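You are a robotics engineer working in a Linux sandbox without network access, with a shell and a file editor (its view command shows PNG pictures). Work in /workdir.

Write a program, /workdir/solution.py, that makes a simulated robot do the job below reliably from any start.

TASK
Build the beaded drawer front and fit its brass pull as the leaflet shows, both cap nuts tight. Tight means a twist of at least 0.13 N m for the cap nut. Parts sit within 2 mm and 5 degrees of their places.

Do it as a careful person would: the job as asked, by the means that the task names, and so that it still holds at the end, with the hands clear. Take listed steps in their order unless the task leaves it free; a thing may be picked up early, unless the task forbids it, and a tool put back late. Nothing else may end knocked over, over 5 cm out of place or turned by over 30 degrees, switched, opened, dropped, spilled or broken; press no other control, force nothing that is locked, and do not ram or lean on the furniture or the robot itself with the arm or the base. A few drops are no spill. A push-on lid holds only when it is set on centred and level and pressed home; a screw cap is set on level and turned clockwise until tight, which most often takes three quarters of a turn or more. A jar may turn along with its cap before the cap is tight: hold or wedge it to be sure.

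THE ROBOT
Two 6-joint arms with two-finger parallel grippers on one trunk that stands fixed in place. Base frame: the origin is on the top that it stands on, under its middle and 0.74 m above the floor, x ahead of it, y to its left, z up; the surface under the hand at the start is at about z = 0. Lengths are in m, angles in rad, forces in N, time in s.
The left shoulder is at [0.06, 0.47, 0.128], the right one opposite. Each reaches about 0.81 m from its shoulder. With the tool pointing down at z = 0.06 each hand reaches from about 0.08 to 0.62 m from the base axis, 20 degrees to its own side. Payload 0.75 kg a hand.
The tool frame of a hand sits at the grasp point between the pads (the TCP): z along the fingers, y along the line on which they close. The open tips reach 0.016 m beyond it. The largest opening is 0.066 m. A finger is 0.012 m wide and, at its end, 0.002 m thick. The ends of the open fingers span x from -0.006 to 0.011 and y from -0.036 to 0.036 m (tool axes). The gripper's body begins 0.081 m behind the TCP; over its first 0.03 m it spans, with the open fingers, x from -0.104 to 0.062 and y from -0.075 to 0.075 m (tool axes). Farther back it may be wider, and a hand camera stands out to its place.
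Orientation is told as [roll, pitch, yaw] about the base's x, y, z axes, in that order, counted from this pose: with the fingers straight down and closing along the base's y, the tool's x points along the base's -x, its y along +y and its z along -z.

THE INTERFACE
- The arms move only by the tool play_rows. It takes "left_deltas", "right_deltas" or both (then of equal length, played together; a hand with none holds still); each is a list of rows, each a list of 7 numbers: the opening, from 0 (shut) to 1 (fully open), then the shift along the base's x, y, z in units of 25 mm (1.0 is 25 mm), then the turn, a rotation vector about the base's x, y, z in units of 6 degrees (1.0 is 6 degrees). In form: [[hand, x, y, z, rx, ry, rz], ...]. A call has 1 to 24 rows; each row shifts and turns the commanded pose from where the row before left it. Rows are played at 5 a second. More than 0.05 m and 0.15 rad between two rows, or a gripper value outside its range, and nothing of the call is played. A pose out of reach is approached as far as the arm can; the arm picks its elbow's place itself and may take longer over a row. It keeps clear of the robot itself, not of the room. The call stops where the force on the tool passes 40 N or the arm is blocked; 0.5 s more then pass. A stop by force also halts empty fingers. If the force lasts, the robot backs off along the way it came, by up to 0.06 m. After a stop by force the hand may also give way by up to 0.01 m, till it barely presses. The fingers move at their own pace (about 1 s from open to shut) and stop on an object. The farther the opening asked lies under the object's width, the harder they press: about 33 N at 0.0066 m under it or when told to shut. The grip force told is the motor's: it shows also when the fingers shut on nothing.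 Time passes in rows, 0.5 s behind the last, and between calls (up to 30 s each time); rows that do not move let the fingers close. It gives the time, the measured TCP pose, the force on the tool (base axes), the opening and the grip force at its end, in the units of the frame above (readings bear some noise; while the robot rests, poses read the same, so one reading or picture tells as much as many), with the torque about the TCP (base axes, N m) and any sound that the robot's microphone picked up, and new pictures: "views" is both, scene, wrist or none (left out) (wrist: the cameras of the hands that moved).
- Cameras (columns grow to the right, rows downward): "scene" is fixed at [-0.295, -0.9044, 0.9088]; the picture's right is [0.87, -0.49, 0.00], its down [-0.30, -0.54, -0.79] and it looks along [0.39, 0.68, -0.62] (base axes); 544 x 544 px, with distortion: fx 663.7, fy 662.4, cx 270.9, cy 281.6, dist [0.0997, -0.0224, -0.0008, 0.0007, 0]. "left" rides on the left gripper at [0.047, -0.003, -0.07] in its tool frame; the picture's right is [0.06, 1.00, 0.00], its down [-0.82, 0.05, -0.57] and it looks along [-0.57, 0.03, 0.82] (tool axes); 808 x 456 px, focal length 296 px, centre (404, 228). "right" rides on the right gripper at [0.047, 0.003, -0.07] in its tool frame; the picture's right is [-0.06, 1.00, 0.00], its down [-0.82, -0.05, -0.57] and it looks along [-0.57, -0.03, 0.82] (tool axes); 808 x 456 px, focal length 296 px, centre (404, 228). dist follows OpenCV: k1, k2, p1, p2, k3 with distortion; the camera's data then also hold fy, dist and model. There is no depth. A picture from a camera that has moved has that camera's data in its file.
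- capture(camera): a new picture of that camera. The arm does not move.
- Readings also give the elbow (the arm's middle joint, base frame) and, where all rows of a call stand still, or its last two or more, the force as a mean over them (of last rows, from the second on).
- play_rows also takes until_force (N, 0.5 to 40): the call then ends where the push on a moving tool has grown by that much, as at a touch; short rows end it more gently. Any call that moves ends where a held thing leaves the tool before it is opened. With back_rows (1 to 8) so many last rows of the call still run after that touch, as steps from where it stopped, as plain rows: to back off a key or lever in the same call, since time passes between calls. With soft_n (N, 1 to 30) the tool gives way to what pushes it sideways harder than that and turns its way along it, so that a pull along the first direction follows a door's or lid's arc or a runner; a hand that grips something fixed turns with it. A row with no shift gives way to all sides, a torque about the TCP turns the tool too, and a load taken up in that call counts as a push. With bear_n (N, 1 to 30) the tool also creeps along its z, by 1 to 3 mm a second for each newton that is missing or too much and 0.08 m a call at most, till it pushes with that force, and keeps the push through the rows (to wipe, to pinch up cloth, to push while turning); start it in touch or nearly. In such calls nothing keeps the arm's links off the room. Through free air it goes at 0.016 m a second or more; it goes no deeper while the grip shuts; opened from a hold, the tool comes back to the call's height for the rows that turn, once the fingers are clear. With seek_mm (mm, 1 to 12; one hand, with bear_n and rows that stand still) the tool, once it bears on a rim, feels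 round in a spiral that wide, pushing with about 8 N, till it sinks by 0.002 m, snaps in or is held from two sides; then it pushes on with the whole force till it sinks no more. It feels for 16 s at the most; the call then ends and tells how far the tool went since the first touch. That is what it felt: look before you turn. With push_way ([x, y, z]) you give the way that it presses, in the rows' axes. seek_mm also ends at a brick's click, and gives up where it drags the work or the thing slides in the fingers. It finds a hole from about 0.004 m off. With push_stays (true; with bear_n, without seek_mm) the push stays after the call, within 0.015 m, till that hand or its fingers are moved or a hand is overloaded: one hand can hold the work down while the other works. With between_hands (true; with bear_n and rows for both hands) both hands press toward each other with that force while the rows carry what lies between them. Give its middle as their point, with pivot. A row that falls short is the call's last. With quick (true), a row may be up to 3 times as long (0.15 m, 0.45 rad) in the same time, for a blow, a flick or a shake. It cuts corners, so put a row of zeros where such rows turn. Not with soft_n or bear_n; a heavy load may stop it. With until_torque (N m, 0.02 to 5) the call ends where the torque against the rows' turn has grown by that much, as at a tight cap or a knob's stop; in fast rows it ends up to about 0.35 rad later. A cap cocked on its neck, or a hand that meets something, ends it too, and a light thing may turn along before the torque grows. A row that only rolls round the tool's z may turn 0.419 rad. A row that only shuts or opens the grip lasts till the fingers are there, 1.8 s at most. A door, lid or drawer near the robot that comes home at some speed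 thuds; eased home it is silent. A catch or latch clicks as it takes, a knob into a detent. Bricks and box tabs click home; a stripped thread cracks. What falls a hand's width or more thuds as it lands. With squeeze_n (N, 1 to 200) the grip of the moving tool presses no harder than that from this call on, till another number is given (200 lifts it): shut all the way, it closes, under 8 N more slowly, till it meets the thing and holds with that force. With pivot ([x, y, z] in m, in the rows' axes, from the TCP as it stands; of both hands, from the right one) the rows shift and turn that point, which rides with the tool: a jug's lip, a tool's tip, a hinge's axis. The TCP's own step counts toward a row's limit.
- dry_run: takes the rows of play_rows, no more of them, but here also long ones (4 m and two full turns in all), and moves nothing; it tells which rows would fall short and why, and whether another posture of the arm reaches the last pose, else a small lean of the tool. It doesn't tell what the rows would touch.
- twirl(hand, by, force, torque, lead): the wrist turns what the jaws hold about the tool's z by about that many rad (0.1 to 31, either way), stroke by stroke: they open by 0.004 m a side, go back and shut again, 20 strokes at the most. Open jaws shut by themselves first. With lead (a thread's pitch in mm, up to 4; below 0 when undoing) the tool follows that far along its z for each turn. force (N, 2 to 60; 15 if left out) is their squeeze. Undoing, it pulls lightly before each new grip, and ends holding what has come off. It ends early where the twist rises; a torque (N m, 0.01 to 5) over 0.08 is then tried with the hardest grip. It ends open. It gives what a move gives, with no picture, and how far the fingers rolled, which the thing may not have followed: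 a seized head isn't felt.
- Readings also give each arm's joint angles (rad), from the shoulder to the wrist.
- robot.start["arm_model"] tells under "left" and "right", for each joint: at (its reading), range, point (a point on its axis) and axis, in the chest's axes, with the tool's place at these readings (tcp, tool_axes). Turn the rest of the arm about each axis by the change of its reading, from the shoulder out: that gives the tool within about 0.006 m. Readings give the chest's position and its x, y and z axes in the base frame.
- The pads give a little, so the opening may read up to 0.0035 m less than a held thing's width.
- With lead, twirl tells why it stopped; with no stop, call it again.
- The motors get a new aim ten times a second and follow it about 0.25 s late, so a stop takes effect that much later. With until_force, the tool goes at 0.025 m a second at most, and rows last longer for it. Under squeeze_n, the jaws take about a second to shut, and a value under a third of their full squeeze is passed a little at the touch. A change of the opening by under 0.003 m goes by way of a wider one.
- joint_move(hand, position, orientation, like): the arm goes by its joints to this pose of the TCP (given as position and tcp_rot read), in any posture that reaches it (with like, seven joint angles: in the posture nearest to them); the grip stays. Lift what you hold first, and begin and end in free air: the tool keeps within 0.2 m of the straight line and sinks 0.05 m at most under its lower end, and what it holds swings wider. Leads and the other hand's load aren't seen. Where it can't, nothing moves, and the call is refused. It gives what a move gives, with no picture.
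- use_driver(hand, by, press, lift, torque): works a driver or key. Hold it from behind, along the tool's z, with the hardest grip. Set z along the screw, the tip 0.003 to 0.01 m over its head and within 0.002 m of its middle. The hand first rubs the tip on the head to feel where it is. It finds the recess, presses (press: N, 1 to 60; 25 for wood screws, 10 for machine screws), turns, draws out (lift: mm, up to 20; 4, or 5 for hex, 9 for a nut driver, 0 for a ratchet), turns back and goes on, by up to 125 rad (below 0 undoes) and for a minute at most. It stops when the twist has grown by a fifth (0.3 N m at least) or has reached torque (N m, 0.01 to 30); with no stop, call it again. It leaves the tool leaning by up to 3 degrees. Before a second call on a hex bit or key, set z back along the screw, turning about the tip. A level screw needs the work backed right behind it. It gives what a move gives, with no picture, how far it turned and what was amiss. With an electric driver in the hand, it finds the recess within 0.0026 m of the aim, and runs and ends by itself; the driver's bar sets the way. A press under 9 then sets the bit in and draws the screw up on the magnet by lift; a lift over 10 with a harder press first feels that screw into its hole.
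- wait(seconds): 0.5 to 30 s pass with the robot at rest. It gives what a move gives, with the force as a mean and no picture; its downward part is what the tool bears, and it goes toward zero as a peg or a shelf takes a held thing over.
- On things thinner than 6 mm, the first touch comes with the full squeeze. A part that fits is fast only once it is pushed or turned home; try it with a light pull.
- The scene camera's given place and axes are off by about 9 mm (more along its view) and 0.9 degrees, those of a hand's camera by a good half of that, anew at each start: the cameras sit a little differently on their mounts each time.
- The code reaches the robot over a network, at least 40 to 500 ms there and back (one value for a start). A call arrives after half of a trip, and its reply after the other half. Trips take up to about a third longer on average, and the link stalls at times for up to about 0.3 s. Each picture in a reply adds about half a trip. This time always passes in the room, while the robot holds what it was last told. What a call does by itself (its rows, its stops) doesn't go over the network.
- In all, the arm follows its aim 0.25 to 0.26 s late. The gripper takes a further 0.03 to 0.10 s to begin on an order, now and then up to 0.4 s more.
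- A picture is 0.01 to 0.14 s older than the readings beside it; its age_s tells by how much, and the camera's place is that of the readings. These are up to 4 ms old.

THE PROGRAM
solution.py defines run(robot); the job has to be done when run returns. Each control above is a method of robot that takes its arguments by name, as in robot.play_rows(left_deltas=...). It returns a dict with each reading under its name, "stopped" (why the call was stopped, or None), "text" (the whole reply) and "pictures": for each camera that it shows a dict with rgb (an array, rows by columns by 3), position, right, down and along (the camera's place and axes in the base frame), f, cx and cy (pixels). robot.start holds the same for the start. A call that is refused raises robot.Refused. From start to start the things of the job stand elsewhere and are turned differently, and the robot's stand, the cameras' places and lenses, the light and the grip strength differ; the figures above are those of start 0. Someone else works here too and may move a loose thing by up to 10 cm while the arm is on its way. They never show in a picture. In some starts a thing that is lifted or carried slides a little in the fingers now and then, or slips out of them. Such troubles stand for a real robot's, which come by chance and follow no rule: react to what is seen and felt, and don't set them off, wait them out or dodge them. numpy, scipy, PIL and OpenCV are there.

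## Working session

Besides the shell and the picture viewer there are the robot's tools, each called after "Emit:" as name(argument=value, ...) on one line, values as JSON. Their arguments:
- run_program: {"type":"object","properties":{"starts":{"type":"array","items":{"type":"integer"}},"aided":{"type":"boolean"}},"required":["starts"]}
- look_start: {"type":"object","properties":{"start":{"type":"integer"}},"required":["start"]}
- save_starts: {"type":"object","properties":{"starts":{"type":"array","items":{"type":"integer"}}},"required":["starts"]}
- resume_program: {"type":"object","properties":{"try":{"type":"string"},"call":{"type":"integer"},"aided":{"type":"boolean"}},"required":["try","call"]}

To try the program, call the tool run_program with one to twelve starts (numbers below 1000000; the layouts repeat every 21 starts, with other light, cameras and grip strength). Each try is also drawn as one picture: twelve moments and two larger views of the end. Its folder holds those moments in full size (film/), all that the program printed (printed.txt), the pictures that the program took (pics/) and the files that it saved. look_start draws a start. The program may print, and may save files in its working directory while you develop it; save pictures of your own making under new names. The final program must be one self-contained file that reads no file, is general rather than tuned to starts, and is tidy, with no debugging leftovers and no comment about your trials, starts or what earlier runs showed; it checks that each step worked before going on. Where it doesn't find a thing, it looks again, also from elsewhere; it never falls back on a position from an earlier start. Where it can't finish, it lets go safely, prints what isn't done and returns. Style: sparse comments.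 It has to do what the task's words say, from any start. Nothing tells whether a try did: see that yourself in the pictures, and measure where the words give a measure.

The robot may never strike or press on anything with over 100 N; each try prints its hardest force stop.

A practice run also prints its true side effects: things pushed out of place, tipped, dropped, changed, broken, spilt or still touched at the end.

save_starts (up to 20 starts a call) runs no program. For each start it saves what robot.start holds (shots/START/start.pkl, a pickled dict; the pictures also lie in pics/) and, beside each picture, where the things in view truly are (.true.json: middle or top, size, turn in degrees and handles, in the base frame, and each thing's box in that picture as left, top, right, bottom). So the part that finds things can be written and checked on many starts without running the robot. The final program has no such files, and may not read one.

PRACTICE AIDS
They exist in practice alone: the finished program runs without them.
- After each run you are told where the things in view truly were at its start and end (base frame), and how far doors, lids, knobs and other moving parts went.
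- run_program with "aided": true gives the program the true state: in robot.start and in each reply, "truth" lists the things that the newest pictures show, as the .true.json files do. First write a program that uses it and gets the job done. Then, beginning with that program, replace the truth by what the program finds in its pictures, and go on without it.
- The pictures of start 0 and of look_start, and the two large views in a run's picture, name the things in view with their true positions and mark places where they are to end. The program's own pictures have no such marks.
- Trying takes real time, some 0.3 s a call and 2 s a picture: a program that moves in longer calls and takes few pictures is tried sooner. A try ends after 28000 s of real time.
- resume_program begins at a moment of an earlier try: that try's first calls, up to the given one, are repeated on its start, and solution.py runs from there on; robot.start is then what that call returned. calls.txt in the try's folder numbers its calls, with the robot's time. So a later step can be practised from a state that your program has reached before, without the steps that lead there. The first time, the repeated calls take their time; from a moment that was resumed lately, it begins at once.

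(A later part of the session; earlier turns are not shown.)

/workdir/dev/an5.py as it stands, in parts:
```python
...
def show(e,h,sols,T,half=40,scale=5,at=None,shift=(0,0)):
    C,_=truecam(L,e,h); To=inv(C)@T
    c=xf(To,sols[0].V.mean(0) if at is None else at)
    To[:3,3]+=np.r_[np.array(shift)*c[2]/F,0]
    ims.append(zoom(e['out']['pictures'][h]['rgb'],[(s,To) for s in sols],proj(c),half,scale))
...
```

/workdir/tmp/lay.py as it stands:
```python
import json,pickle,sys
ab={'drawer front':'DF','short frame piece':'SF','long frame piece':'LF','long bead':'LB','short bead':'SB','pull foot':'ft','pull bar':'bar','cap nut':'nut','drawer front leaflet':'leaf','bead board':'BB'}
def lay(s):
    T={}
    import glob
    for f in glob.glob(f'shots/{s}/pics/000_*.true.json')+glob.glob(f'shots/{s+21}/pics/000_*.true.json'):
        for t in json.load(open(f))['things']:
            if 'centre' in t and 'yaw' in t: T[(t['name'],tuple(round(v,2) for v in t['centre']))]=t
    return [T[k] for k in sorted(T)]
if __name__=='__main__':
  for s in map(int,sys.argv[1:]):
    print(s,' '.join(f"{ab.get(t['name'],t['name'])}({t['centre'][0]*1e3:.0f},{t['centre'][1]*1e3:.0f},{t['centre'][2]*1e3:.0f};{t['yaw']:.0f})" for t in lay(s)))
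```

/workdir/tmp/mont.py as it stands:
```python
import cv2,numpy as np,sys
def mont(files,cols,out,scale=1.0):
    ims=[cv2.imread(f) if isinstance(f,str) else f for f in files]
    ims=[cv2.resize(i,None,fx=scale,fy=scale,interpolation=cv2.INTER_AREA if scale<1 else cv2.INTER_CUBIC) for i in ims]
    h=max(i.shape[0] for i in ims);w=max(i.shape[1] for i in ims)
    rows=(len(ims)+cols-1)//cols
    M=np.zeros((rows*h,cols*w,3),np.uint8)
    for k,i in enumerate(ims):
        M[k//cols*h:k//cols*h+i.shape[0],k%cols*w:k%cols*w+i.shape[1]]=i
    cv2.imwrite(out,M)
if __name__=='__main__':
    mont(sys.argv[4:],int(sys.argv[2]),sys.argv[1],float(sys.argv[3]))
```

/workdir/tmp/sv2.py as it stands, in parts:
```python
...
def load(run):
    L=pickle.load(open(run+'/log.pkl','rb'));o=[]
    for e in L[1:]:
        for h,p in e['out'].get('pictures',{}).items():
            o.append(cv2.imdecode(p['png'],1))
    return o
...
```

View /workdir/tmp/a.png

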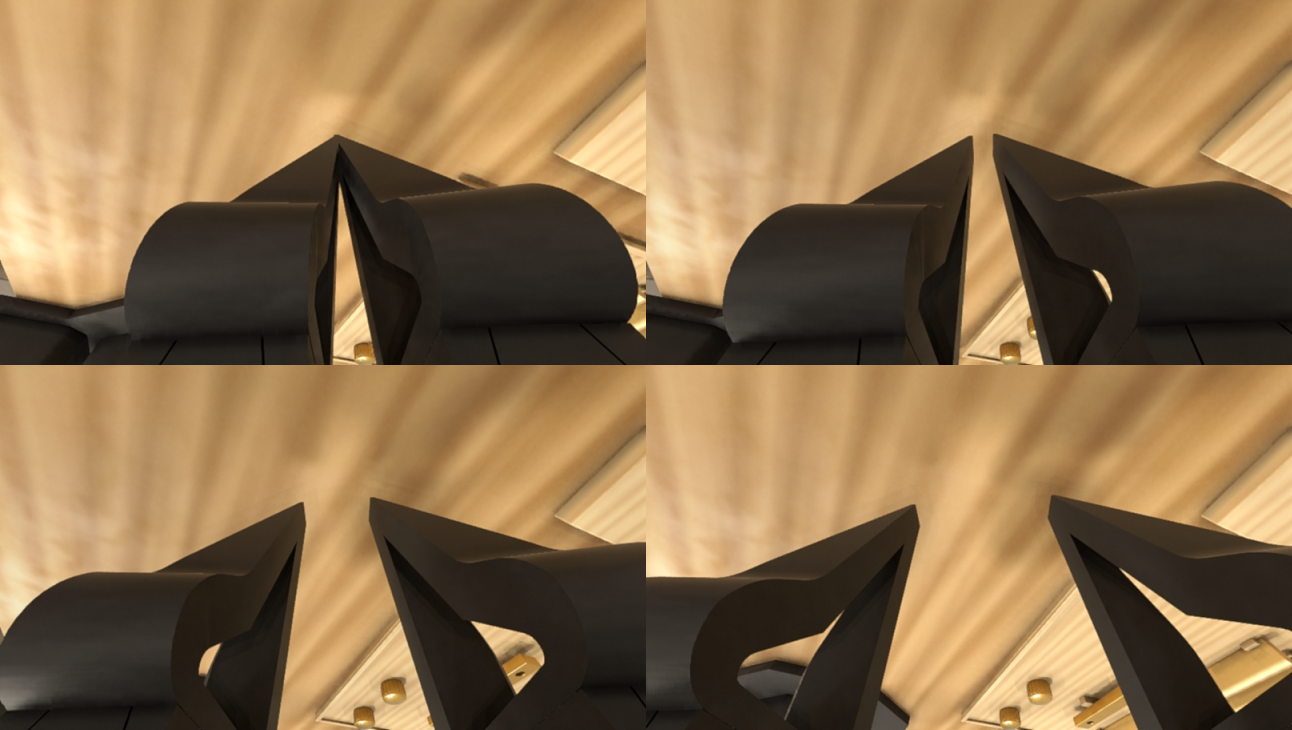

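```bash
mkdir -p /workdir/src && cd /workdir && cat > src/a_geom.py <<'E'
"""Builds the beaded drawer front and fits its brass pull.

A Kalman filter holds the arms' calibration and the pose of every part; it is fed by fitting
the parts' outlines to the hand cameras' pictures. Each part is looked at, carried, lined up
in view of its place, set down and checked.
"""
import itertools

import cv2
import numpy as np
from scipy.spatial import ConvexHull
from scipy.spatial.transform import Rotation

MM = 1e-3
DOWN = np.diag([-1.0, 1.0, -1.0])
norm = np.linalg.norm


# ---------------------------------------------------------------- geometry

def pose(R=None, p=(0, 0, 0)):
    T = np.eye(4)
    if R is not None:
        T[:3, :3] = R
    T[:3, 3] = p
    return T


def shift(x=0.0, y=0.0, z=0.0):
    return pose(None, (x, y, z))


def turn(axis, angle):
    i, j = (axis + 1) % 3, (axis + 2) % 3
    T = np.eye(4)
    T[i, i] = T[j, j] = np.cos(angle)
    T[j, i] = np.sin(angle)
    T[i, j] = -T[j, i]
    return T


def flat(x, y, z, yaw):
    return shift(x, y, z) @ turn(2, yaw)


def yaw_of(T):
    return np.arctan2(T[1, 0], T[0, 0])


def inv(T):
    return pose(T[:3, :3].T, -T[:3, :3].T @ T[:3, 3])


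def apply(T, points):
    return np.asarray(points) @ T[:3, :3].T + T[:3, 3]


def expand(v):
    return pose(cv2.Rodrigues(np.array(v[3:], float))[0], v[:3])


def rotvec(R):
    return Rotation.from_matrix(R[:3, :3]).as_rotvec()


def adjoint(T):
    R = T[:3, :3]
    return np.block([[R, np.cross(T[:3, 3], R.T).T], [np.zeros((3, 3)), R]])


def spread(*sigma):
    """Covariance of a pose from its standard deviations in mm and mrad."""
    return np.diag(np.square(np.array(sigma, float) * MM))


def wrap(angle, period=2 * np.pi):
    return (angle + period / 2) % period - period / 2


# ---------------------------------------------------------------- shapes

GROUND, WOOD, DOWEL, BRASS, STEEL, DARK, FINGER, KNUCKLE = range(8)
YELLOWNESS = np.array([0.25, 0.0, 0.45, 0.7, -0.5, -0.5, -0.4, -0.4])


class Solid:
    """A convex body of one material."""

    def __init__(self, points, stuff):
        self.points, self.stuff = np.array(points, float), stuff
        hull = ConvexHull(self.points)
        _, first, face = np.unique(hull.equations.round(5) + 0.0, axis=0,
                                   return_index=True, return_inverse=True)
        face = face.ravel()
        self.planes = hull.equations[first]
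        self.edges = np.array([(*np.delete(hull.simplices[i], k), face[i], face[j])
                               for i, near in enumerate(hull.neighbors)
                               for k, j in enumerate(near) if face[i] < face[j]])
        normals = self.planes[self.edges[:, 2:], :3]
        self.sharp = (normals[:, 0] * normals[:, 1]).sum(1) < 0.3
        self.centre = self.points.mean(0)
        self.radius = norm(self.points - self.centre, axis=1).max()

    def hit(self, eye, rays):
        depth = np.full(len(rays), np.inf)
        to = self.centre - eye
        near = (rays @ to) ** 2 >= (to @ to - self.radius ** 2) * (rays * rays).sum(1)
        if near.any():
            slope = rays[near] @ self.planes[:, :3].T + 1e-12
            t = -(self.planes[:, :3] @ eye + self.planes[:, 3]) / slope
            enter = np.where(slope < 0, t, -np.inf).max(1)
            leave = np.where(slope > 0, t, np.inf).min(1)
            depth[near] = np.where((enter < leave) & (enter > 0), enter, np.inf)
        return depth

    def distance(self, points):
        return (points @ self.planes[:, :3].T + self.planes[:, 3]).max(1)


def block(length, width, low, high, stuff):
    corners = itertools.product((-length / 2, length / 2), (-width / 2, width / 2), (low, high))
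    return Solid(np.array(list(corners)) * MM, stuff)


def lathe(profile, stuff, x=0, y=0, sides=16):
    angles = np.arange(sides) * 2 * np.pi / sides
    return Solid([np.array([x + r * np.cos(a), y + r * np.sin(a), z]) * MM
                  for r, z in profile for a in angles], stuff)


def moulding(length):
    arc = [(4.4 * np.cos(a), 17.6 + 4.4 * np.sin(a)) for a in np.radians([0, 25, 50, 75])]
    half = [(3.0, 0), (4.4, 1.5), *arc, (0, 22)]
    return Solid([np.array([end * length / 2, side * y, z]) * MM
                  for end in (-1, 1) for side in (-1, 1) for y, z in half], BRASS)


class Shape:
    """Solids, and the rims of holes as (x, y, z, radius) in mm; the origin is the bottom's middle."""

    def __init__(self, solids, rims=()):
        self.solids = list(solids)
        self.rims = np.array(rims, float).reshape(-1, 4) * MM
        points = np.vstack([s.points for s in self.solids])
        self.size = np.ptp(points, axis=0)
        self.corners = np.array(list(itertools.product(*zip(points.min(0), points.max(0)))))

    def joined(self, other, T):
        return Shape(self.solids + [Solid(apply(T, s.points), s.stuff) for s in other.solids])


def finger_shape(width):
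    wedge = [(x, y, 16) for x in (-2.5, 7.7) for y in (0.1, 0.9)]
    wedge += [(x, y, -55) for x in (-28.4, 21.6) for y in (7.5, 33.4)]
    knuckle = [(25.5 + 7 * np.cos(a), y, -56 + 7 * np.sin(a))
               for a in np.arange(10) * np.pi / 5 for y in (7.5, 22)]
    return Shape(Solid((np.array(points) * MM + (0, width / 2, 0)) * (1, side, 1), stuff)
                 for points, stuff in ((wedge, FINGER), (knuckle, KNUCKLE)) for side in (-1, 1))


DOWELS = [(a * x, b * y) for x, y in ((70, 70), (130, 50)) for a in (-1, 1) for b in (-1, 1)]
SHAPES = {
    'drawer front': Shape([block(300, 180, 0, 12, WOOD), block(200, 80, 12, 26, DARK)]
                          + [lathe([(3, 26), (3, 62)], STEEL, x) for x in (-48, 48)]
                          + [lathe([(4, 12), (4, 23), (2.5, 26)], DOWEL, x, y, 12) for x, y in DOWELS]),
    'short frame piece': Shape([block(180, 40, 0, 14, DARK)], [(x, 0, 14, 4.5) for x in (-50, 50)]),
    'long frame piece': Shape([block(218, 40, 0, 14, DARK)], [(x, 0, 14, 4.5) for x in (-70, 70)]),
    'long bead': Shape([moulding(218)]),
    'short bead': Shape([moulding(79)]),
    'foot': Shape([block(16, 16, 0, 20, BRASS)], [(0, 0, 20, 3.7)]),
    'pull bar': Shape([block(124, 16, 0, 8, BRASS)], [(x, 0, 8, 3.8) for x in (-48, 48)]),
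    'cap nut': Shape([lathe([(10, 0), (10, 11.5), (8, 13), (4, 14)], BRASS, sides=20)]),
}

E
cat > src/b_belief.py <<'E'

# ---------------------------------------------------------------- what is known

class Belief:
    """Joint covariance of the errors of all arms and things."""

    def __init__(self):
        self.P = np.zeros((240, 240))
        self.free = list(range(len(self.P) // 6))
        self.nodes = []

    def enrol(self, node, covariance):
        blocks = [self.free.pop(0) for _ in range(len(covariance) // 6)]
        node.index = np.concatenate([6 * b + np.arange(6) for b in blocks])
        self.nodes.append(node)
        self.loosen(node.index, covariance)

    def forget(self, node):
        self.P[node.index] = self.P[:, node.index] = 0
        self.free += list(node.index[::6] // 6)
        self.nodes.remove(node)

    def loosen(self, index, covariance):
        self.P[np.ix_(index, index)] += covariance

    def rewrite(self, index, rows):
        self.P[index] = rows @ self.P
        self.P[:, index] = self.P @ rows.T

    def relative(self, node, base=None):
        """Pose of a node seen from another, and how its error, in its own axes, follows the state."""
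        T, A = node.frame()
        B, C = base.frame() if base else (np.eye(4), 0)
        return inv(B) @ T, adjoint(inv(T)) @ (A - C)

    def update(self, H, S, step, information):
        """Takes in a fit that moved a prediction of covariance S by step."""
        gain = self.P @ H.T @ np.linalg.inv(S)
        after = np.linalg.inv(np.linalg.inv(S) + information)
        self.P -= gain @ (S - after) @ gain.T
        self.P = (self.P + self.P.T) / 2
        change = gain @ step
        for node in self.nodes:
            node.correct(change[node.index])

    def observe(self, H, miss, sigma):
        S = H @ self.P @ H.T + 1e-10 * np.eye(len(H))
        information = np.diag(1 / np.square(sigma))
        step = np.linalg.solve(np.linalg.inv(S) + information, information @ miss)
        self.update(H, S, step, information)


class Thing:
    """A rigid thing that lies in the room or rides on a parent."""

    def __init__(self, belief, kind, local, covariance, parent=None):
        self.belief, self.kind, self.local, self.parent = belief, kind, local, parent
        self.shape = SHAPES.get(kind)
        self.sightings = self.misses = 0
        belief.enrol(self, covariance)

    @property
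    def pose(self):
        return self.parent.pose @ self.local if self.parent else self.local

    def frame(self):
        B, A = self.parent.frame() if self.parent else (np.eye(4), np.zeros((6, len(self.belief.P))))
        T = B @ self.local
        A[:, self.index] += adjoint(T)
        return T, A

    def correct(self, change):
        self.local = self.local @ expand(change)

    def loosen(self, *sigma):
        self.belief.loosen(self.index, spread(*sigma))

    def attach(self, parent):
        self.local, H = self.belief.relative(self, parent)
        self.belief.rewrite(self.index, H)
        self.parent = parent


class Linkage:
    """An arm's kinematics, with the offsets and the sag that its readings leave out."""

    AXES = (2, 1, 1, 2, 1, 2)
    LOW = np.array([-3.0, -1.55, 0.27, -1.5, 0.35, -2.98])
    HIGH = np.array([3.0, 1.38, 2.8, 1.5, 2.15, 2.98])
    WOBBLE = spread(0.8, 0.8, 0.8, 2.5, 2.5, 3)

    def __init__(self, belief, side, start):
        self.belief, self.side = belief, side
        model = start['arm_model'][side]
        joints = np.array([p for p, a in zip(model['point'], model['axis']) if norm(a) > 0.5])
        self.shoulder = joints[1] + start['chest position']
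        self.links = norm(np.diff([joints[1], joints[2], joints[4], model['tcp']], axis=0), axis=1)
        self.error = np.zeros(18)
        covariance = np.diag(np.r_[[0.025] * 6, 0, 0.02, 0.02, 0, 0.02, 0, [0] * 6] ** 2)
        covariance[12:, 12:] = self.WOBBLE
        belief.enrol(self, covariance)
        self.q = self.solve(self.reading(start))
        self.width = start[side + '_grip_width']
        mount = inv(self.reading(start)) @ camera_pose(start['pictures'][side])
        self.camera = Thing(belief, 'camera', mount, spread(4, 4, 4, 10, 10, 10), self)

    def reading(self, reply):
        R = Rotation.from_euler('xyz', reply[self.side + '_tcp_rot']).as_matrix() @ DOWN
        return pose(R, reply[self.side + '_position'])

    def take(self, reply):
        q = self.solve(self.reading(reply))
        keep = np.exp(-norm(q - self.q) / 1.5)
        wobble = self.index[12:]
        self.belief.rewrite(wobble, keep * np.eye(len(self.belief.P))[wobble])
        self.belief.loosen(wobble, (1 - keep ** 2) * self.WOBBLE)
        self.error[12:] *= keep
        self.q, self.width = q, reply[self.side + '_grip_width']

    def chain(self, q):
        """Tool pose at these joint angles, and each joint's twist about the origin."""
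        T, points, axes = shift(*self.shoulder), [], []
        for axis, angle, link in zip(self.AXES, q, (0, *self.links[:2], 0, 0, self.links[2])):
            points.append(T[:3, 3])
            axes.append(T[:3, axis])
            T = T @ turn(axis, angle) @ shift(z=link)
        return T, np.hstack([np.cross(points, axes), axes]).T

    def solve(self, T):
        upper, fore, hand = self.links
        x, y, z = T[:3, 3] - hand * T[:3, 2] - self.shoulder
        bend = (x * x + y * y + z * z - upper ** 2 - fore ** 2) / (2 * upper * fore)
        elbow = np.arccos(np.clip(bend, -1, 1))
        lift = np.arctan2(np.hypot(x, y), z) - np.arctan2(fore * np.sin(elbow), upper + fore * np.cos(elbow))
        waist = np.arctan2(y, x)
        W = (turn(2, waist) @ turn(1, lift + elbow))[:3, :3].T @ T[:3, :3]
        return np.array([waist, lift, elbow, np.arctan2(W[1, 2], W[0, 2]),
                         np.arccos(np.clip(W[2, 2], -1, 1)), np.arctan2(W[2, 1], -W[2, 0])])

    def levers(self, q):
        T, twists = self.chain(q)
        return twists[2] + twists[3] * T[1, 3] - twists[4] * T[0, 3]

    def slack(self, q):
        return self.error[:6] + self.error[6:12] * self.levers(q)

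    def true_pose(self, q):
        return self.chain(q + self.slack(q))[0] @ expand(self.error[12:])

    def joints_for(self, T):
        q = self.solve(T @ inv(expand(self.error[12:])))
        return q - self.slack(q)

    def reaches(self, T):
        q = self.solve(T)
        return bool(np.all((q > self.LOW) & (q < self.HIGH)))

    @property
    def pose(self):
        return self.true_pose(self.q)

    def frame(self):
        T, twists = self.chain(self.q + self.slack(self.q))
        T = T @ expand(self.error[12:])
        A = np.zeros((6, len(self.belief.P)))
        A[:, self.index] = np.hstack([twists, twists * self.levers(self.q), adjoint(T)])
        return T, A

    def correct(self, change):
        self.error += change


def camera_pose(picture):
    u, _, v = np.linalg.svd(np.array([picture['right'], picture['down'], picture['along']]).T)
    return pose(u @ v, picture['position'])

E
cat > src/c_view.py <<'E'

# ---------------------------------------------------------------- fitting outlines to a picture

LINEAR = ((np.arange(256) / 255) ** 2.2).astype(np.float32)
NOISE = np.random.default_rng(0).standard_normal((600, 6))
NOISE[0] = 0


class Fit:
    def __init__(self, step, information=None, seen=0, support=0.0, shown=0.0):
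        self.step, self.information = step, information
        self.seen, self.support, self.shown = seen, support, shown


class View:
    """One picture of a hand camera. Poses here are in the camera's frame."""

    def __init__(self, picture):
        self.f = picture['f']
        self.centre = np.array([picture['cx'], picture['cy']]) - 0.5
        self.linear = LINEAR[picture['rgb']]
        logs = np.log(cv2.GaussianBlur(self.linear, (0, 0), 0.7) + 0.006)
        self.yellow, self.light = logs[..., 1] - logs[..., 2], logs[..., 1].copy()
        self.features = np.dstack([self.yellow, self.light])
        self.hide([])

    def hide(self, polygons):
        self.hidden = np.ones(self.light.shape, np.uint8)
        self.hidden[1:-1, 1:-1] = 0
        for polygon in polygons:
            cv2.fillConvexPoly(self.hidden, cv2.convexHull(np.int32(np.round(polygon))), 1)
        self.hidden = cv2.dilate(self.hidden, np.ones((3, 3), np.uint8))

    def hide_fingers(self, shape, T):
        rows, columns = self.light.shape
        parts = [self.project(apply(T, s.points)) for s in shape.solids]
        skirts = []
        for wedge, knuckle in zip(parts[:2], parts[2:]):
            border = 0 if knuckle[:, 0].mean() < self.centre[0] else columns
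            skirts.append(np.vstack([knuckle, wedge[4:], [(border, 0.78 * rows), (border, rows)]]))
        self.hide(parts + skirts)

    def project(self, points):
        return points[..., :2] / np.maximum(points[..., 2:], 0.005) * self.f + self.centre

    def rays(self, pixels):
        return np.c_[(pixels - self.centre) / self.f, np.ones(len(pixels))]

    def sample(self, image, pixels, outside=0):
        return cv2.remap(image, np.float32(pixels), None, cv2.INTER_LINEAR,
                         borderMode=cv2.BORDER_CONSTANT, borderValue=outside)

    def cast(self, scene, pixels):
        rays = self.rays(pixels)
        depth, stuff = np.full(len(rays), np.inf), np.full(len(rays), GROUND)
        for shape, T in scene:
            eye, local = inv(T)[:3, 3], rays @ T[:3, :3]
            for solid in shape.solids:
                t = solid.hit(eye, local)
                stuff[t < depth] = solid.stuff
                depth = np.minimum(depth, t)
        return depth, stuff

    def segments(self, shape, T):
        """Silhouettes, creases and rims: their ends, a point on the inner side, material and line number."""
        eye, found = inv(T)[:3, 3], []
        for k, solid in enumerate(shape.solids):
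            facing = (solid.planes[:, :3] @ eye + solid.planes[:, 3] > 0)[solid.edges[:, 2:]].sum(1)
            pick = np.flatnonzero((facing == 1) | (facing == 2) & solid.sharp & (solid.stuff < FINGER))
            ends = solid.points[solid.edges[pick, :2]]
            found.append((ends[:, 0], ends[:, 1], np.tile(solid.centre, (len(pick), 1)),
                          np.full(len(pick), solid.stuff), facing[pick] == 1))
        angles = np.arange(17) * np.pi / 8
        for *centre, radius in shape.rims:
            ring = centre + 1.02 * radius * np.c_[np.cos(angles), np.sin(angles), 0 * angles]
            found.append((ring[:-1], ring[1:], np.tile(centre, (16, 1)),
                          np.full(16, shape.solids[0].stuff), np.zeros(16, bool)))
        return [np.concatenate(column) for column in zip(*found)]

    def edge_points(self, shape, T, scene):
        """Points on the visible edges, with the contrast that each should show."""
        a, b, inner, stuff, outer = self.segments(shape, T)
        A, B = apply(T, a), apply(T, b)
        length = norm(A - B, axis=1) * self.f / np.maximum(0.07, (A[:, 2] + B[:, 2]) / 2)
        along = np.cumsum(length)
        marks = np.arange(0.5, along[-1], np.clip(along[-1] / 350, 2.0, 12))
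        line = np.searchsorted(along, marks)
        points = b[line] + (a - b)[line] * ((along[line] - marks) / length[line])[:, None]
        P = apply(T, points)
        normal = np.cross(A, B)
        normal = (normal * -np.sign((normal * apply(T, inner)).sum(1, keepdims=True)))[line, :2]
        normal /= norm(normal, axis=1, keepdims=True) + 1e-12
        pixels = self.project(P)
        offsets = np.concatenate([pixels, pixels + 2.5 * normal, pixels - 2.5 * normal])
        depth, seen = (v.reshape(3, -1) for v in self.cast([(shape, T), *scene], offsets))
        inside, outside = stuff[line], seen[1]
        step = YELLOWNESS[outside] - YELLOWNESS[inside]
        contrast = np.c_[np.sign(step) * (abs(step) > 0.2) * 3.3,
                         0.8 * ((inside >= DARK).astype(int) - (outside >= DARK)), np.zeros(len(P))]
        contrast[:, 2] = np.where(contrast[:, 1] != 0, 0, np.where(contrast[:, 0] != 0, 0.7, 2.5))
        strong = outer[line] & (contrast[:, :2] != 0).any(1)
        ok = (P[:, 2] > 0.03) & (depth[0] > P[:, 2] - 1.2 * MM) & (seen[2] == inside)
        ok &= (inside != KNUCKLE) & (outside < FINGER) & (strong | (inside != FINGER))
        ok &= np.all(abs(pixels - self.centre) < self.centre + 25, axis=1)
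        return points[ok], normal[ok], contrast[ok], line[ok], strong[ok], ok.sum() / max(1, (P[:, 2] > 0).sum())

    def motion(self, points, normal, T):
        P = apply(T, points)
        g = self.f / P[:, 2:] * np.c_[normal, -(normal * P[:, :2]).sum(1) / P[:, 2]] @ T[:3, :3]
        return self.project(P), np.c_[g, np.cross(points, g)]

    def profiles(self, pixels, normal, contrast, reach):
        """Edge strength at each half pixel from -reach to reach along the normals."""
        t = np.arange(-2 * reach - 3, 2 * reach + 4) / 2
        grid = pixels[:, None] + normal[:, None] * t[:, None]
        values, hidden = self.sample(self.features, grid), self.sample(self.hidden, grid, 1) > 0
        step = values[:, 6:] - values[:, :-6]
        strength = (step * contrast[:, None, :2]).sum(2) + abs(step[..., 1]) * contrast[:, 2:]
        hidden = hidden[:, 6:] | hidden[:, :-6]
        return np.where(hidden, 0, strength), hidden

    def locate(self, pixels, normal, at):
        """Refines edge positions on the linear colours, where blur is even on both sides."""
        t = np.arange(-4, 5) / 2
        for _ in range(2):
            colour = self.sample(self.linear, pixels[:, None] + normal[:, None] * (at[:, None] + t)[..., None])
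            low, high = colour[:, 0], colour[:, -1]
            weight = (high - low) / (high + low + 0.01) ** 2
            rise = ((colour - low[:, None]) * weight[:, None]).sum(2)
            share = np.clip(rise / (rise[:, -1:] + 1e-9), 0, 1)
            at = at + np.clip(2.25 - share.sum(1) / 2, -1, 1)
        return at

    def search(self, edges, T, step, S, scale):
        """Best of many poses drawn from the prior, in ever smaller clouds."""
        points, normal, contrast, _, strong, _ = edges
        pixels, J = self.motion(points, normal, T @ expand(step))
        root, stiffness = np.linalg.cholesky(S), np.linalg.inv(S)
        sway = np.sqrt(np.mean(np.square(J @ root).sum(1))) * scale
        reach = int(np.clip(3.5 * sway + 2, 4, 60))
        strength, hidden = self.profiles(pixels, normal, contrast, reach)
        votes = np.float32(np.where(hidden, 0.2, np.tanh(strength)))
        weight = np.where(strong, 1, 0.5) * min(1, 80 / len(points))
        move = np.zeros(6)
        while True:
            span = 2 * int(sway / 2) + 1
            soft = cv2.blur(cv2.dilate(votes, np.ones((1, span), np.uint8)), (span, 1))
            tries = move + 1.2 * scale * NOISE @ root.T
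            at = np.clip(np.rint(2 * (tries @ J.T + reach)).astype(int), 0, 4 * reach)
            total = step + tries
            score = soft[np.arange(len(points)), at] @ weight - 0.5 * (total @ stiffness * total).sum(1)
            move = tries[score.argmax()]
            sway, scale = sway / 2, scale / 2
            if sway < 0.6:
                return step + move

    def fit(self, shape, T, S, scene):
        """Most likely correction of the pose T, whose error has the covariance S."""
        step, stiffness = np.zeros(6), np.linalg.inv(S)
        for scale in (1.0, 0.4, None):
            edges = self.edge_points(shape, T @ expand(step), scene)
            if len(edges[0]) < 10:
                return Fit(step)
            if scale:
                step = self.search(edges, T, step, S, scale)
        points, normal, contrast, line, strong, shown = edges
        rows = np.arange(len(points))
        for tolerance in (2.0, 1.2, 0.8):
            pixels, J = self.motion(points, normal, T @ expand(step))
            strength, hidden = self.profiles(pixels, normal, contrast, 4)
            t = np.arange(-8, 9) / 2
            peak = (strength / (1 + (t / (2 * tolerance)) ** 2)).argmax(1)
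            visible = ~hidden[:, 5:12].any(1)
            found = visible & (strength[rows, peak] > 0.35)
            miss = self.locate(pixels, normal, t[peak])
            # the last unknown is how far blur and glare make the outline swell
            J = np.c_[J, strong]
            prior = np.zeros((7, 7))
            prior[:6, :6], prior[6, 6] = stiffness, 1 / 0.3 ** 2
            variance = (0.5 ** 2 + np.bincount(line, found)[line] * 0.25 ** 2) * np.where(strong, 1, 3)
            change = np.zeros(7)
            for _ in range(3):
                weight = found / variance / (1 + ((miss - J @ change) / tolerance) ** 2) ** 2
                information = J.T @ (J * weight[:, None])
                change = np.linalg.solve(information + prior, J.T @ (weight * miss) - prior @ np.r_[step, 0])
            step = step + change[:6]
        swell = information[6, 6] + prior[6, 6]
        information = information[:6, :6] - np.outer(information[:6, 6], information[6, :6]) / swell
        agree = found & (abs(miss - J @ change) < 1.5)
        count = visible * np.where(strong, 1, 0.3)
        return Fit(step, information, count.sum(), agree @ count / max(count.sum(), 1), shown * visible.mean())

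E
cat > dev/off.py <<'E'
import sys,pickle,glob,time,json
for f in sorted(glob.glob('/workdir/src/[a-y]_*.py')): exec(compile(open(f).read(),f,'exec'))
sys.path.insert(0,'/workdir/tmp')
from mont import mont
from lay import lay
np.set_printoptions(linewidth=200,suppress=True,precision=1)
def loadlog(run):
    L=pickle.load(open(run+'/log.pkl','rb'))
    for e in L:
        for p in e['out'].get('pictures',{}).values():
            if 'png' in p: p['rgb']=cv2.imdecode(p['png'],1)
    return L
def overlay(view,rgb,items,scene=None,scale=1,col=(0,255,0),img=None):
    if img is None: img=cv2.resize(rgb[...,::-1],None,fx=scale,fy=scale,interpolation=cv2.INTER_CUBIC)
    for k,(sh,T) in enumerate(items):
        e=view.edge_points(sh,T,[x for j,x in enumerate(items) if j!=k]+(scene or []))
        for (u,v),st in zip((view.project(apply(T,e[0]))+.5)*scale-.5,e[4]):
            if 0<=u<img.shape[1]-2 and 0<=v<img.shape[0]-2:
                u,v=int(round(u)),int(round(v)); img[v:v+2,u:u+2]=col if st else (255,0,255)
    return img
E
cat > tmp/t1.py <<'E'
exec(open('/workdir/dev/off.py').read())
ims=[]
for run in sorted(glob.glob('runs/006*')):
    L=loadlog(run); B=Belief(); arms={h:Linkage(B,h,L[0]['out']) for h in('left','right')}
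    for h,a in arms.items():
        o=[]; m0=a.camera.local.copy()
        for e in L[1:]:
            a.take(e['out'])
            if h not in e['out'].get('pictures',{}): continue
            t=time.time()
            pic=e['out']['pictures'][h]; v=View(pic); sh=finger_shape(a.width)
            T,H=B.relative(a,a.camera); S=H@B.P@H.T+spread(.1,.1,.1,.5,.5,.5)
            f=v.fit(sh,T,S,[]); o.append('%.2f'%f.support)
            if f.support>.5: B.update(H,S,f.step,f.information)
            dt=time.time()-t
        d=m0@inv(a.camera.local)
        print(run[-7:],h,*o,(a.camera.local-m0)[:3,3]*1e3,rotvec(d)*1e3,'%.2f'%dt)
    v.hide_fingers(sh,inv(a.camera.local))
    im=overlay(v,pic['rgb'],[(sh,inv(a.camera.local))]); im[cv2.Canny(v.hidden*255,50,100)>0]=(0,0,255); ims.append(im)
mont(ims[:4],2,'tmp/a.png',.9)
E
python tmp/t1.py
```

```text
_start1 left 0.95 0.76 0.66 0.89 0.96 0.99 0.76 [-2.3  1.   6.1] [6.8 4.  1.3] 0.01
_start1 right 0.96 0.98 0.93 0.78 0.83 0.90 0.91 [-12.2   7.6   3.2] [-0.8 -4.2 -9.7] 0.01
start10 left 0.54 0.58 0.54 0.59 0.54 0.62 0.57 [-3.7  3.6 -3.8] [-10.    2.8  12.9] 0.01
start10 right 0.78 0.78 0.96 0.95 1.00 1.00 0.93 [-2.5 -2.7  4.1] [-11.6   0.5   3.9] 0.01
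start12 left 0.80 0.89 0.83 0.88 0.86 0.86 0.93 [ 7.2 -4.5  2.1] [ 5.6 -7.4  0.1] 0.01
start12 right 0.84 0.82 0.82 0.95 0.90 0.95 0.95 [ 9.6  2.4 -4.2] [-3.3  7.4 -4.5] 0.01
start14 left 0.72 0.95 0.91 0.89 0.89 0.99 0.87 [0.1 0.2 1.4] [-6.2 -7.2 -0.9] 0.01
start14 right 0.71 0.62 0.73 0.82 0.81 0.83 0.85 [ 5.7  2.1 -5.5] [-12.5   7.1 -31.1] 0.01
start15 left 0.61 0.91 0.85 0.95 0.69 0.91 0.97 [-0.2  0.5 -0.2] [ 8.2 -6.5 11.6] 0.01
start15 right 0.89 0.87 0.83 0.94 0.81 0.99 1.00 [-7.2  2.4  0.3] [-11.4  13.8   8.5] 0.01
start17 left 0.71 0.81 0.86 0.86 0.80 0.87 0.89 [ 2.   4.  -4.7] [7.3 4.5 2.5] 0.01
start17 right 0.89 0.74 0.98 0.92 0.98 0.99 0.96 [2.  9.2 5.6] [-8.4  8.8  2.9] 0.01
start18 left 0.81 0.95 0.75 0.99 0.71 0.97 0.87 [-5.6  0.1  3.6] [ 1.9  4.9 -3.9] 0.01
start18 right 0.89 0.99 0.86 0.94 0.82 0.99 0.98 [-7.8 -5.   5. ] [-0.8  0.9 -4. ] 0.01
start19 left 0.85 0.79 0.60 0.85 0.77 0.90 0.67 [ 1.  -0.5 -6. ] [ 3.7 -2.6 -1.2] 0.01
start19 right 0.90 0.96 0.85 0.93 0.83 0.95 0.99 [-1.9 -1.5 -2.2] [ 2.3  4.6 -5.5] 0.01
start20 left 0.85 0.77 0.69 0.81 0.81 0.95 0.64 [-1.8 -0.3 -6.2] [ 0.5 -8.1  0.9] 0.01
start20 right 0.86 0.84 0.89 0.78 0.92 0.88 0.96 [-2.1 -0.3 -4. ] [-0.7 11.8 -9.3] 0.01
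_start4 left 0.74 0.73 0.63 0.71 0.71 0.70 0.56 [-0.  -1.6 -8.7] [-5.  -5.3  0.9] 0.01
_start4 right 0.81 0.91 0.85 0.95 0.92 0.93 0.98 [ 4.5 -1.1 -1.6] [-8.2 -8.3 -6.2] 0.01
_start5 left 0.94 0.86 0.79 0.92 0.90 0.92 0.77 [-5.7  2.7  2.5] [-5.8  4.7  7.2] 0.01
_start5 right 0.94 0.92 0.83 0.96 0.88 0.90 0.98 [-3.9  1.6  1.4] [-0.9  1.3 -4.1] 0.01
_start8 left 0.89 0.87 0.75 0.87 0.73 0.95 0.79 [-6.3 -2.2 -1.9] [-7.1  6.5  3.4] 0.01
_start8 right 0.83 0.86 0.83 0.89 0.95 0.97 0.95 [ 2.9 -2.8 -3.5] [ 0.9  3.6 -5.2] 0.01
```

View /workdir/tmp/a.png

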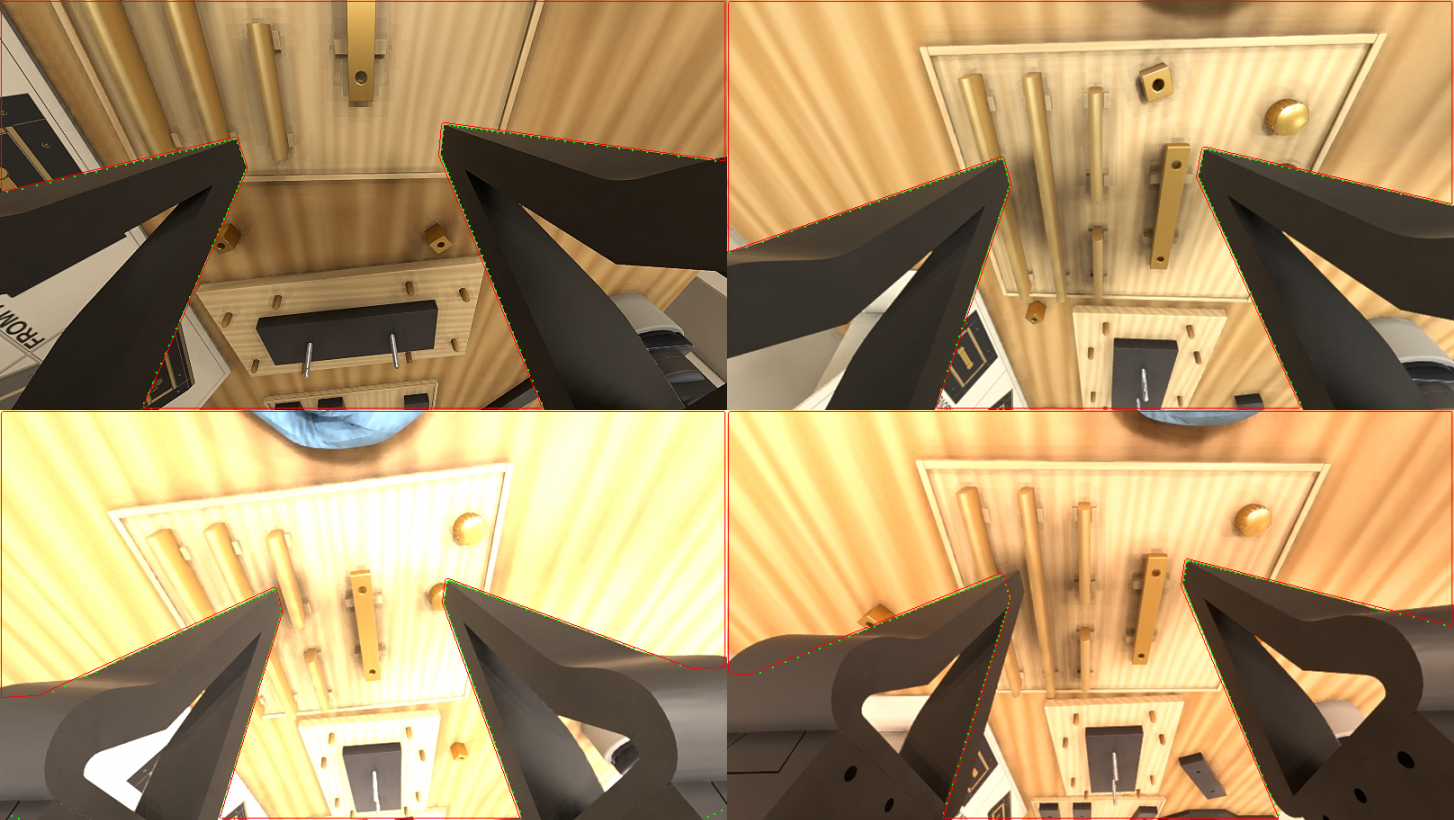

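```bash
cd /workdir; cat > tmp/t2.py <<'E'
exec(open('/workdir/dev/off.py').read())
for s in list(range(24)):
    st=pickle.load(open(f'shots/{s}/start.pkl','rb'));B=Belief();o=[]
    for h in('left','right'):
        a=Linkage(B,h,st);p=st['pictures'][h]
        o.append(f"{p['f']:.0f} {p['cx']:.0f} {p['cy']:.0f} {p['rgb'].shape[:2]} {a.camera.local[:3,3]*1e3} {np.degrees(rotvec(a.camera.local))} {'dist' in p}")
    print(s,*o,sep=' | ')
E
python tmp/t2.py
```

```text
0 | 296 404 228 (456, 808) [ 46.5  -2.8 -69.8] [-28.1 -26.4  83.6] False | 296 404 228 (456, 808) [ 47.4   2.3 -69.9] [-26.9 -28.5  90.1] False
1 | 296 404 228 (456, 808) [ 47.7  -3.4 -70.3] [-28.1 -26.6  83.7] False | 296 404 228 (456, 808) [ 48.6   2.6 -69.5] [-26.9 -28.6  90.2] False
2 | 296 404 228 (456, 808) [ 47.   -1.8 -70.3] [-28.  -26.4  83.7] False | 296 404 228 (456, 808) [ 46.4   2.9 -69.8] [-26.8 -28.5  90.2] False
3 | 296 404 228 (456, 808) [ 48.3  -2.8 -70.4] [-28.1 -26.4  83.7] False | 296 404 228 (456, 808) [ 47.8   3.8 -70.1] [-26.8 -28.5  90.3] False
4 | 296 404 228 (456, 808) [ 46.9  -2.5 -70.1] [-28.2 -26.5  83.6] False | 296 404 228 (456, 808) [ 46.9   2.7 -69.9] [-26.9 -28.5  90.2] False
5 | 296 404 228 (456, 808) [ 47.6  -3.3 -70.2] [-28.1 -26.4  83.7] False | 296 404 228 (456, 808) [ 47.8   3.2 -69.5] [-26.8 -28.5  90.2] False
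6 | 296 404 228 (456, 808) [ 47.7  -3.9 -70.3] [-28.  -26.5  83.6] False | 296 404 228 (456, 808) [ 48.    3.  -69.6] [-26.7 -28.5  90.2] False
7 | 296 404 228 (456, 808) [ 47.5  -3.4 -70.2] [-28.1 -26.4  83.6] False | 296 404 228 (456, 808) [ 48.1   2.7 -69.8] [-26.9 -28.5  90.3] False
8 | 296 404 228 (456, 808) [ 48.2  -2.8 -69.9] [-28.2 -26.4  83.7] False | 296 404 228 (456, 808) [ 47.4   3.7 -69.8] [-26.9 -28.5  90.3] False
9 | 296 404 228 (456, 808) [ 47.2  -3.1 -70.2] [-28.1 -26.4  83.7] False | 296 404 228 (456, 808) [ 47.7   2.6 -69.7] [-26.8 -28.5  90.2] False
10 | 296 404 228 (456, 808) [ 46.5  -2.7 -70.2] [-28.1 -26.4  83.7] False | 296 404 228 (456, 808) [ 46.9   2.  -69.8] [-26.8 -28.5  90.3] False
11 | 296 404 228 (456, 808) [ 47.3  -2.1 -70.4] [-28.1 -26.4  83.5] False | 296 404 228 (456, 808) [ 46.7   3.2 -69.3] [-26.9 -28.5  90.1] False
12 | 296 404 228 (456, 808) [ 47.4  -3.6 -70.3] [-28.2 -26.4  83.5] False | 296 404 228 (456, 808) [ 48.    2.2 -69.9] [-26.9 -28.4  90.1] False
13 | 296 404 228 (456, 808) [ 46.9  -2.2 -70.2] [-28.1 -26.5  83.7] False | 296 404 228 (456, 808) [ 46.7   2.4 -69.5] [-26.9 -28.6  90.3] False
14 | 296 404 228 (456, 808) [ 46.4  -2.5 -70.4] [-28.2 -26.6  83.6] False | 296 404 228 (456, 808) [ 43.5   2.1 -65.8] [-26.9 -28.5  90.2] False
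15 | 296 404 228 (456, 808) [ 47.5  -3.4 -70.5] [-28.1 -26.4  83.8] False | 296 404 228 (456, 808) [ 48.1   2.6 -69.7] [-26.9 -28.5  90.4] False
16 | 296 404 228 (456, 808) [ 47.8  -2.3 -70.3] [-28.1 -26.5  83.7] False | 296 404 228 (456, 808) [ 46.8   3.9 -69.8] [-26.9 -28.5  90.3] False
17 | 296 404 228 (456, 808) [ 47.2  -2.4 -70.2] [-27.9 -26.5  83.7] False | 296 404 228 (456, 808) [ 46.6   3.  -69.9] [-26.7 -28.5  90.2] False
18 | 296 404 228 (456, 808) [ 47.9  -2.4 -70.3] [-28.1 -26.5  83.7] False | 296 404 228 (456, 808) [ 47.5   3.8 -69.9] [-26.9 -28.6  90.3] False
19 | 296 404 228 (456, 808) [ 47.9  -2.4 -70.1] [-28.  -26.5  83.5] False | 296 404 228 (456, 808) [ 47.1   3.8 -69.8] [-26.8 -28.5  90.2] False
20 | 296 404 228 (456, 808) [ 47.9  -2.3 -70. ] [-28.  -26.4  83.6] False | 296 404 228 (456, 808) [ 47.    3.6 -70. ] [-26.8 -28.5  90.2] False
21 | 296 404 228 (456, 808) [ 47.1  -2.8 -70.1] [-28.1 -26.4  83.6] False | 296 404 228 (456, 808) [ 46.7   2.3 -69.8] [-26.8 -28.4  90.3] False
22 | 296 404 228 (456, 808) [ 47.1  -3.3 -70.2] [-28.2 -26.5  83.6] False | 296 404 228 (456, 808) [ 47.6   2.1 -69.6] [-26.9 -28.5  90.2] False
23 | 296 404 228 (456, 808) [ 47.8  -3.2 -70.1] [-28.1 -26.5  83.6] False | 296 404 228 (456, 808) [ 48.1   2.9 -69.6] [-26.9 -28.5  90.2] False
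```

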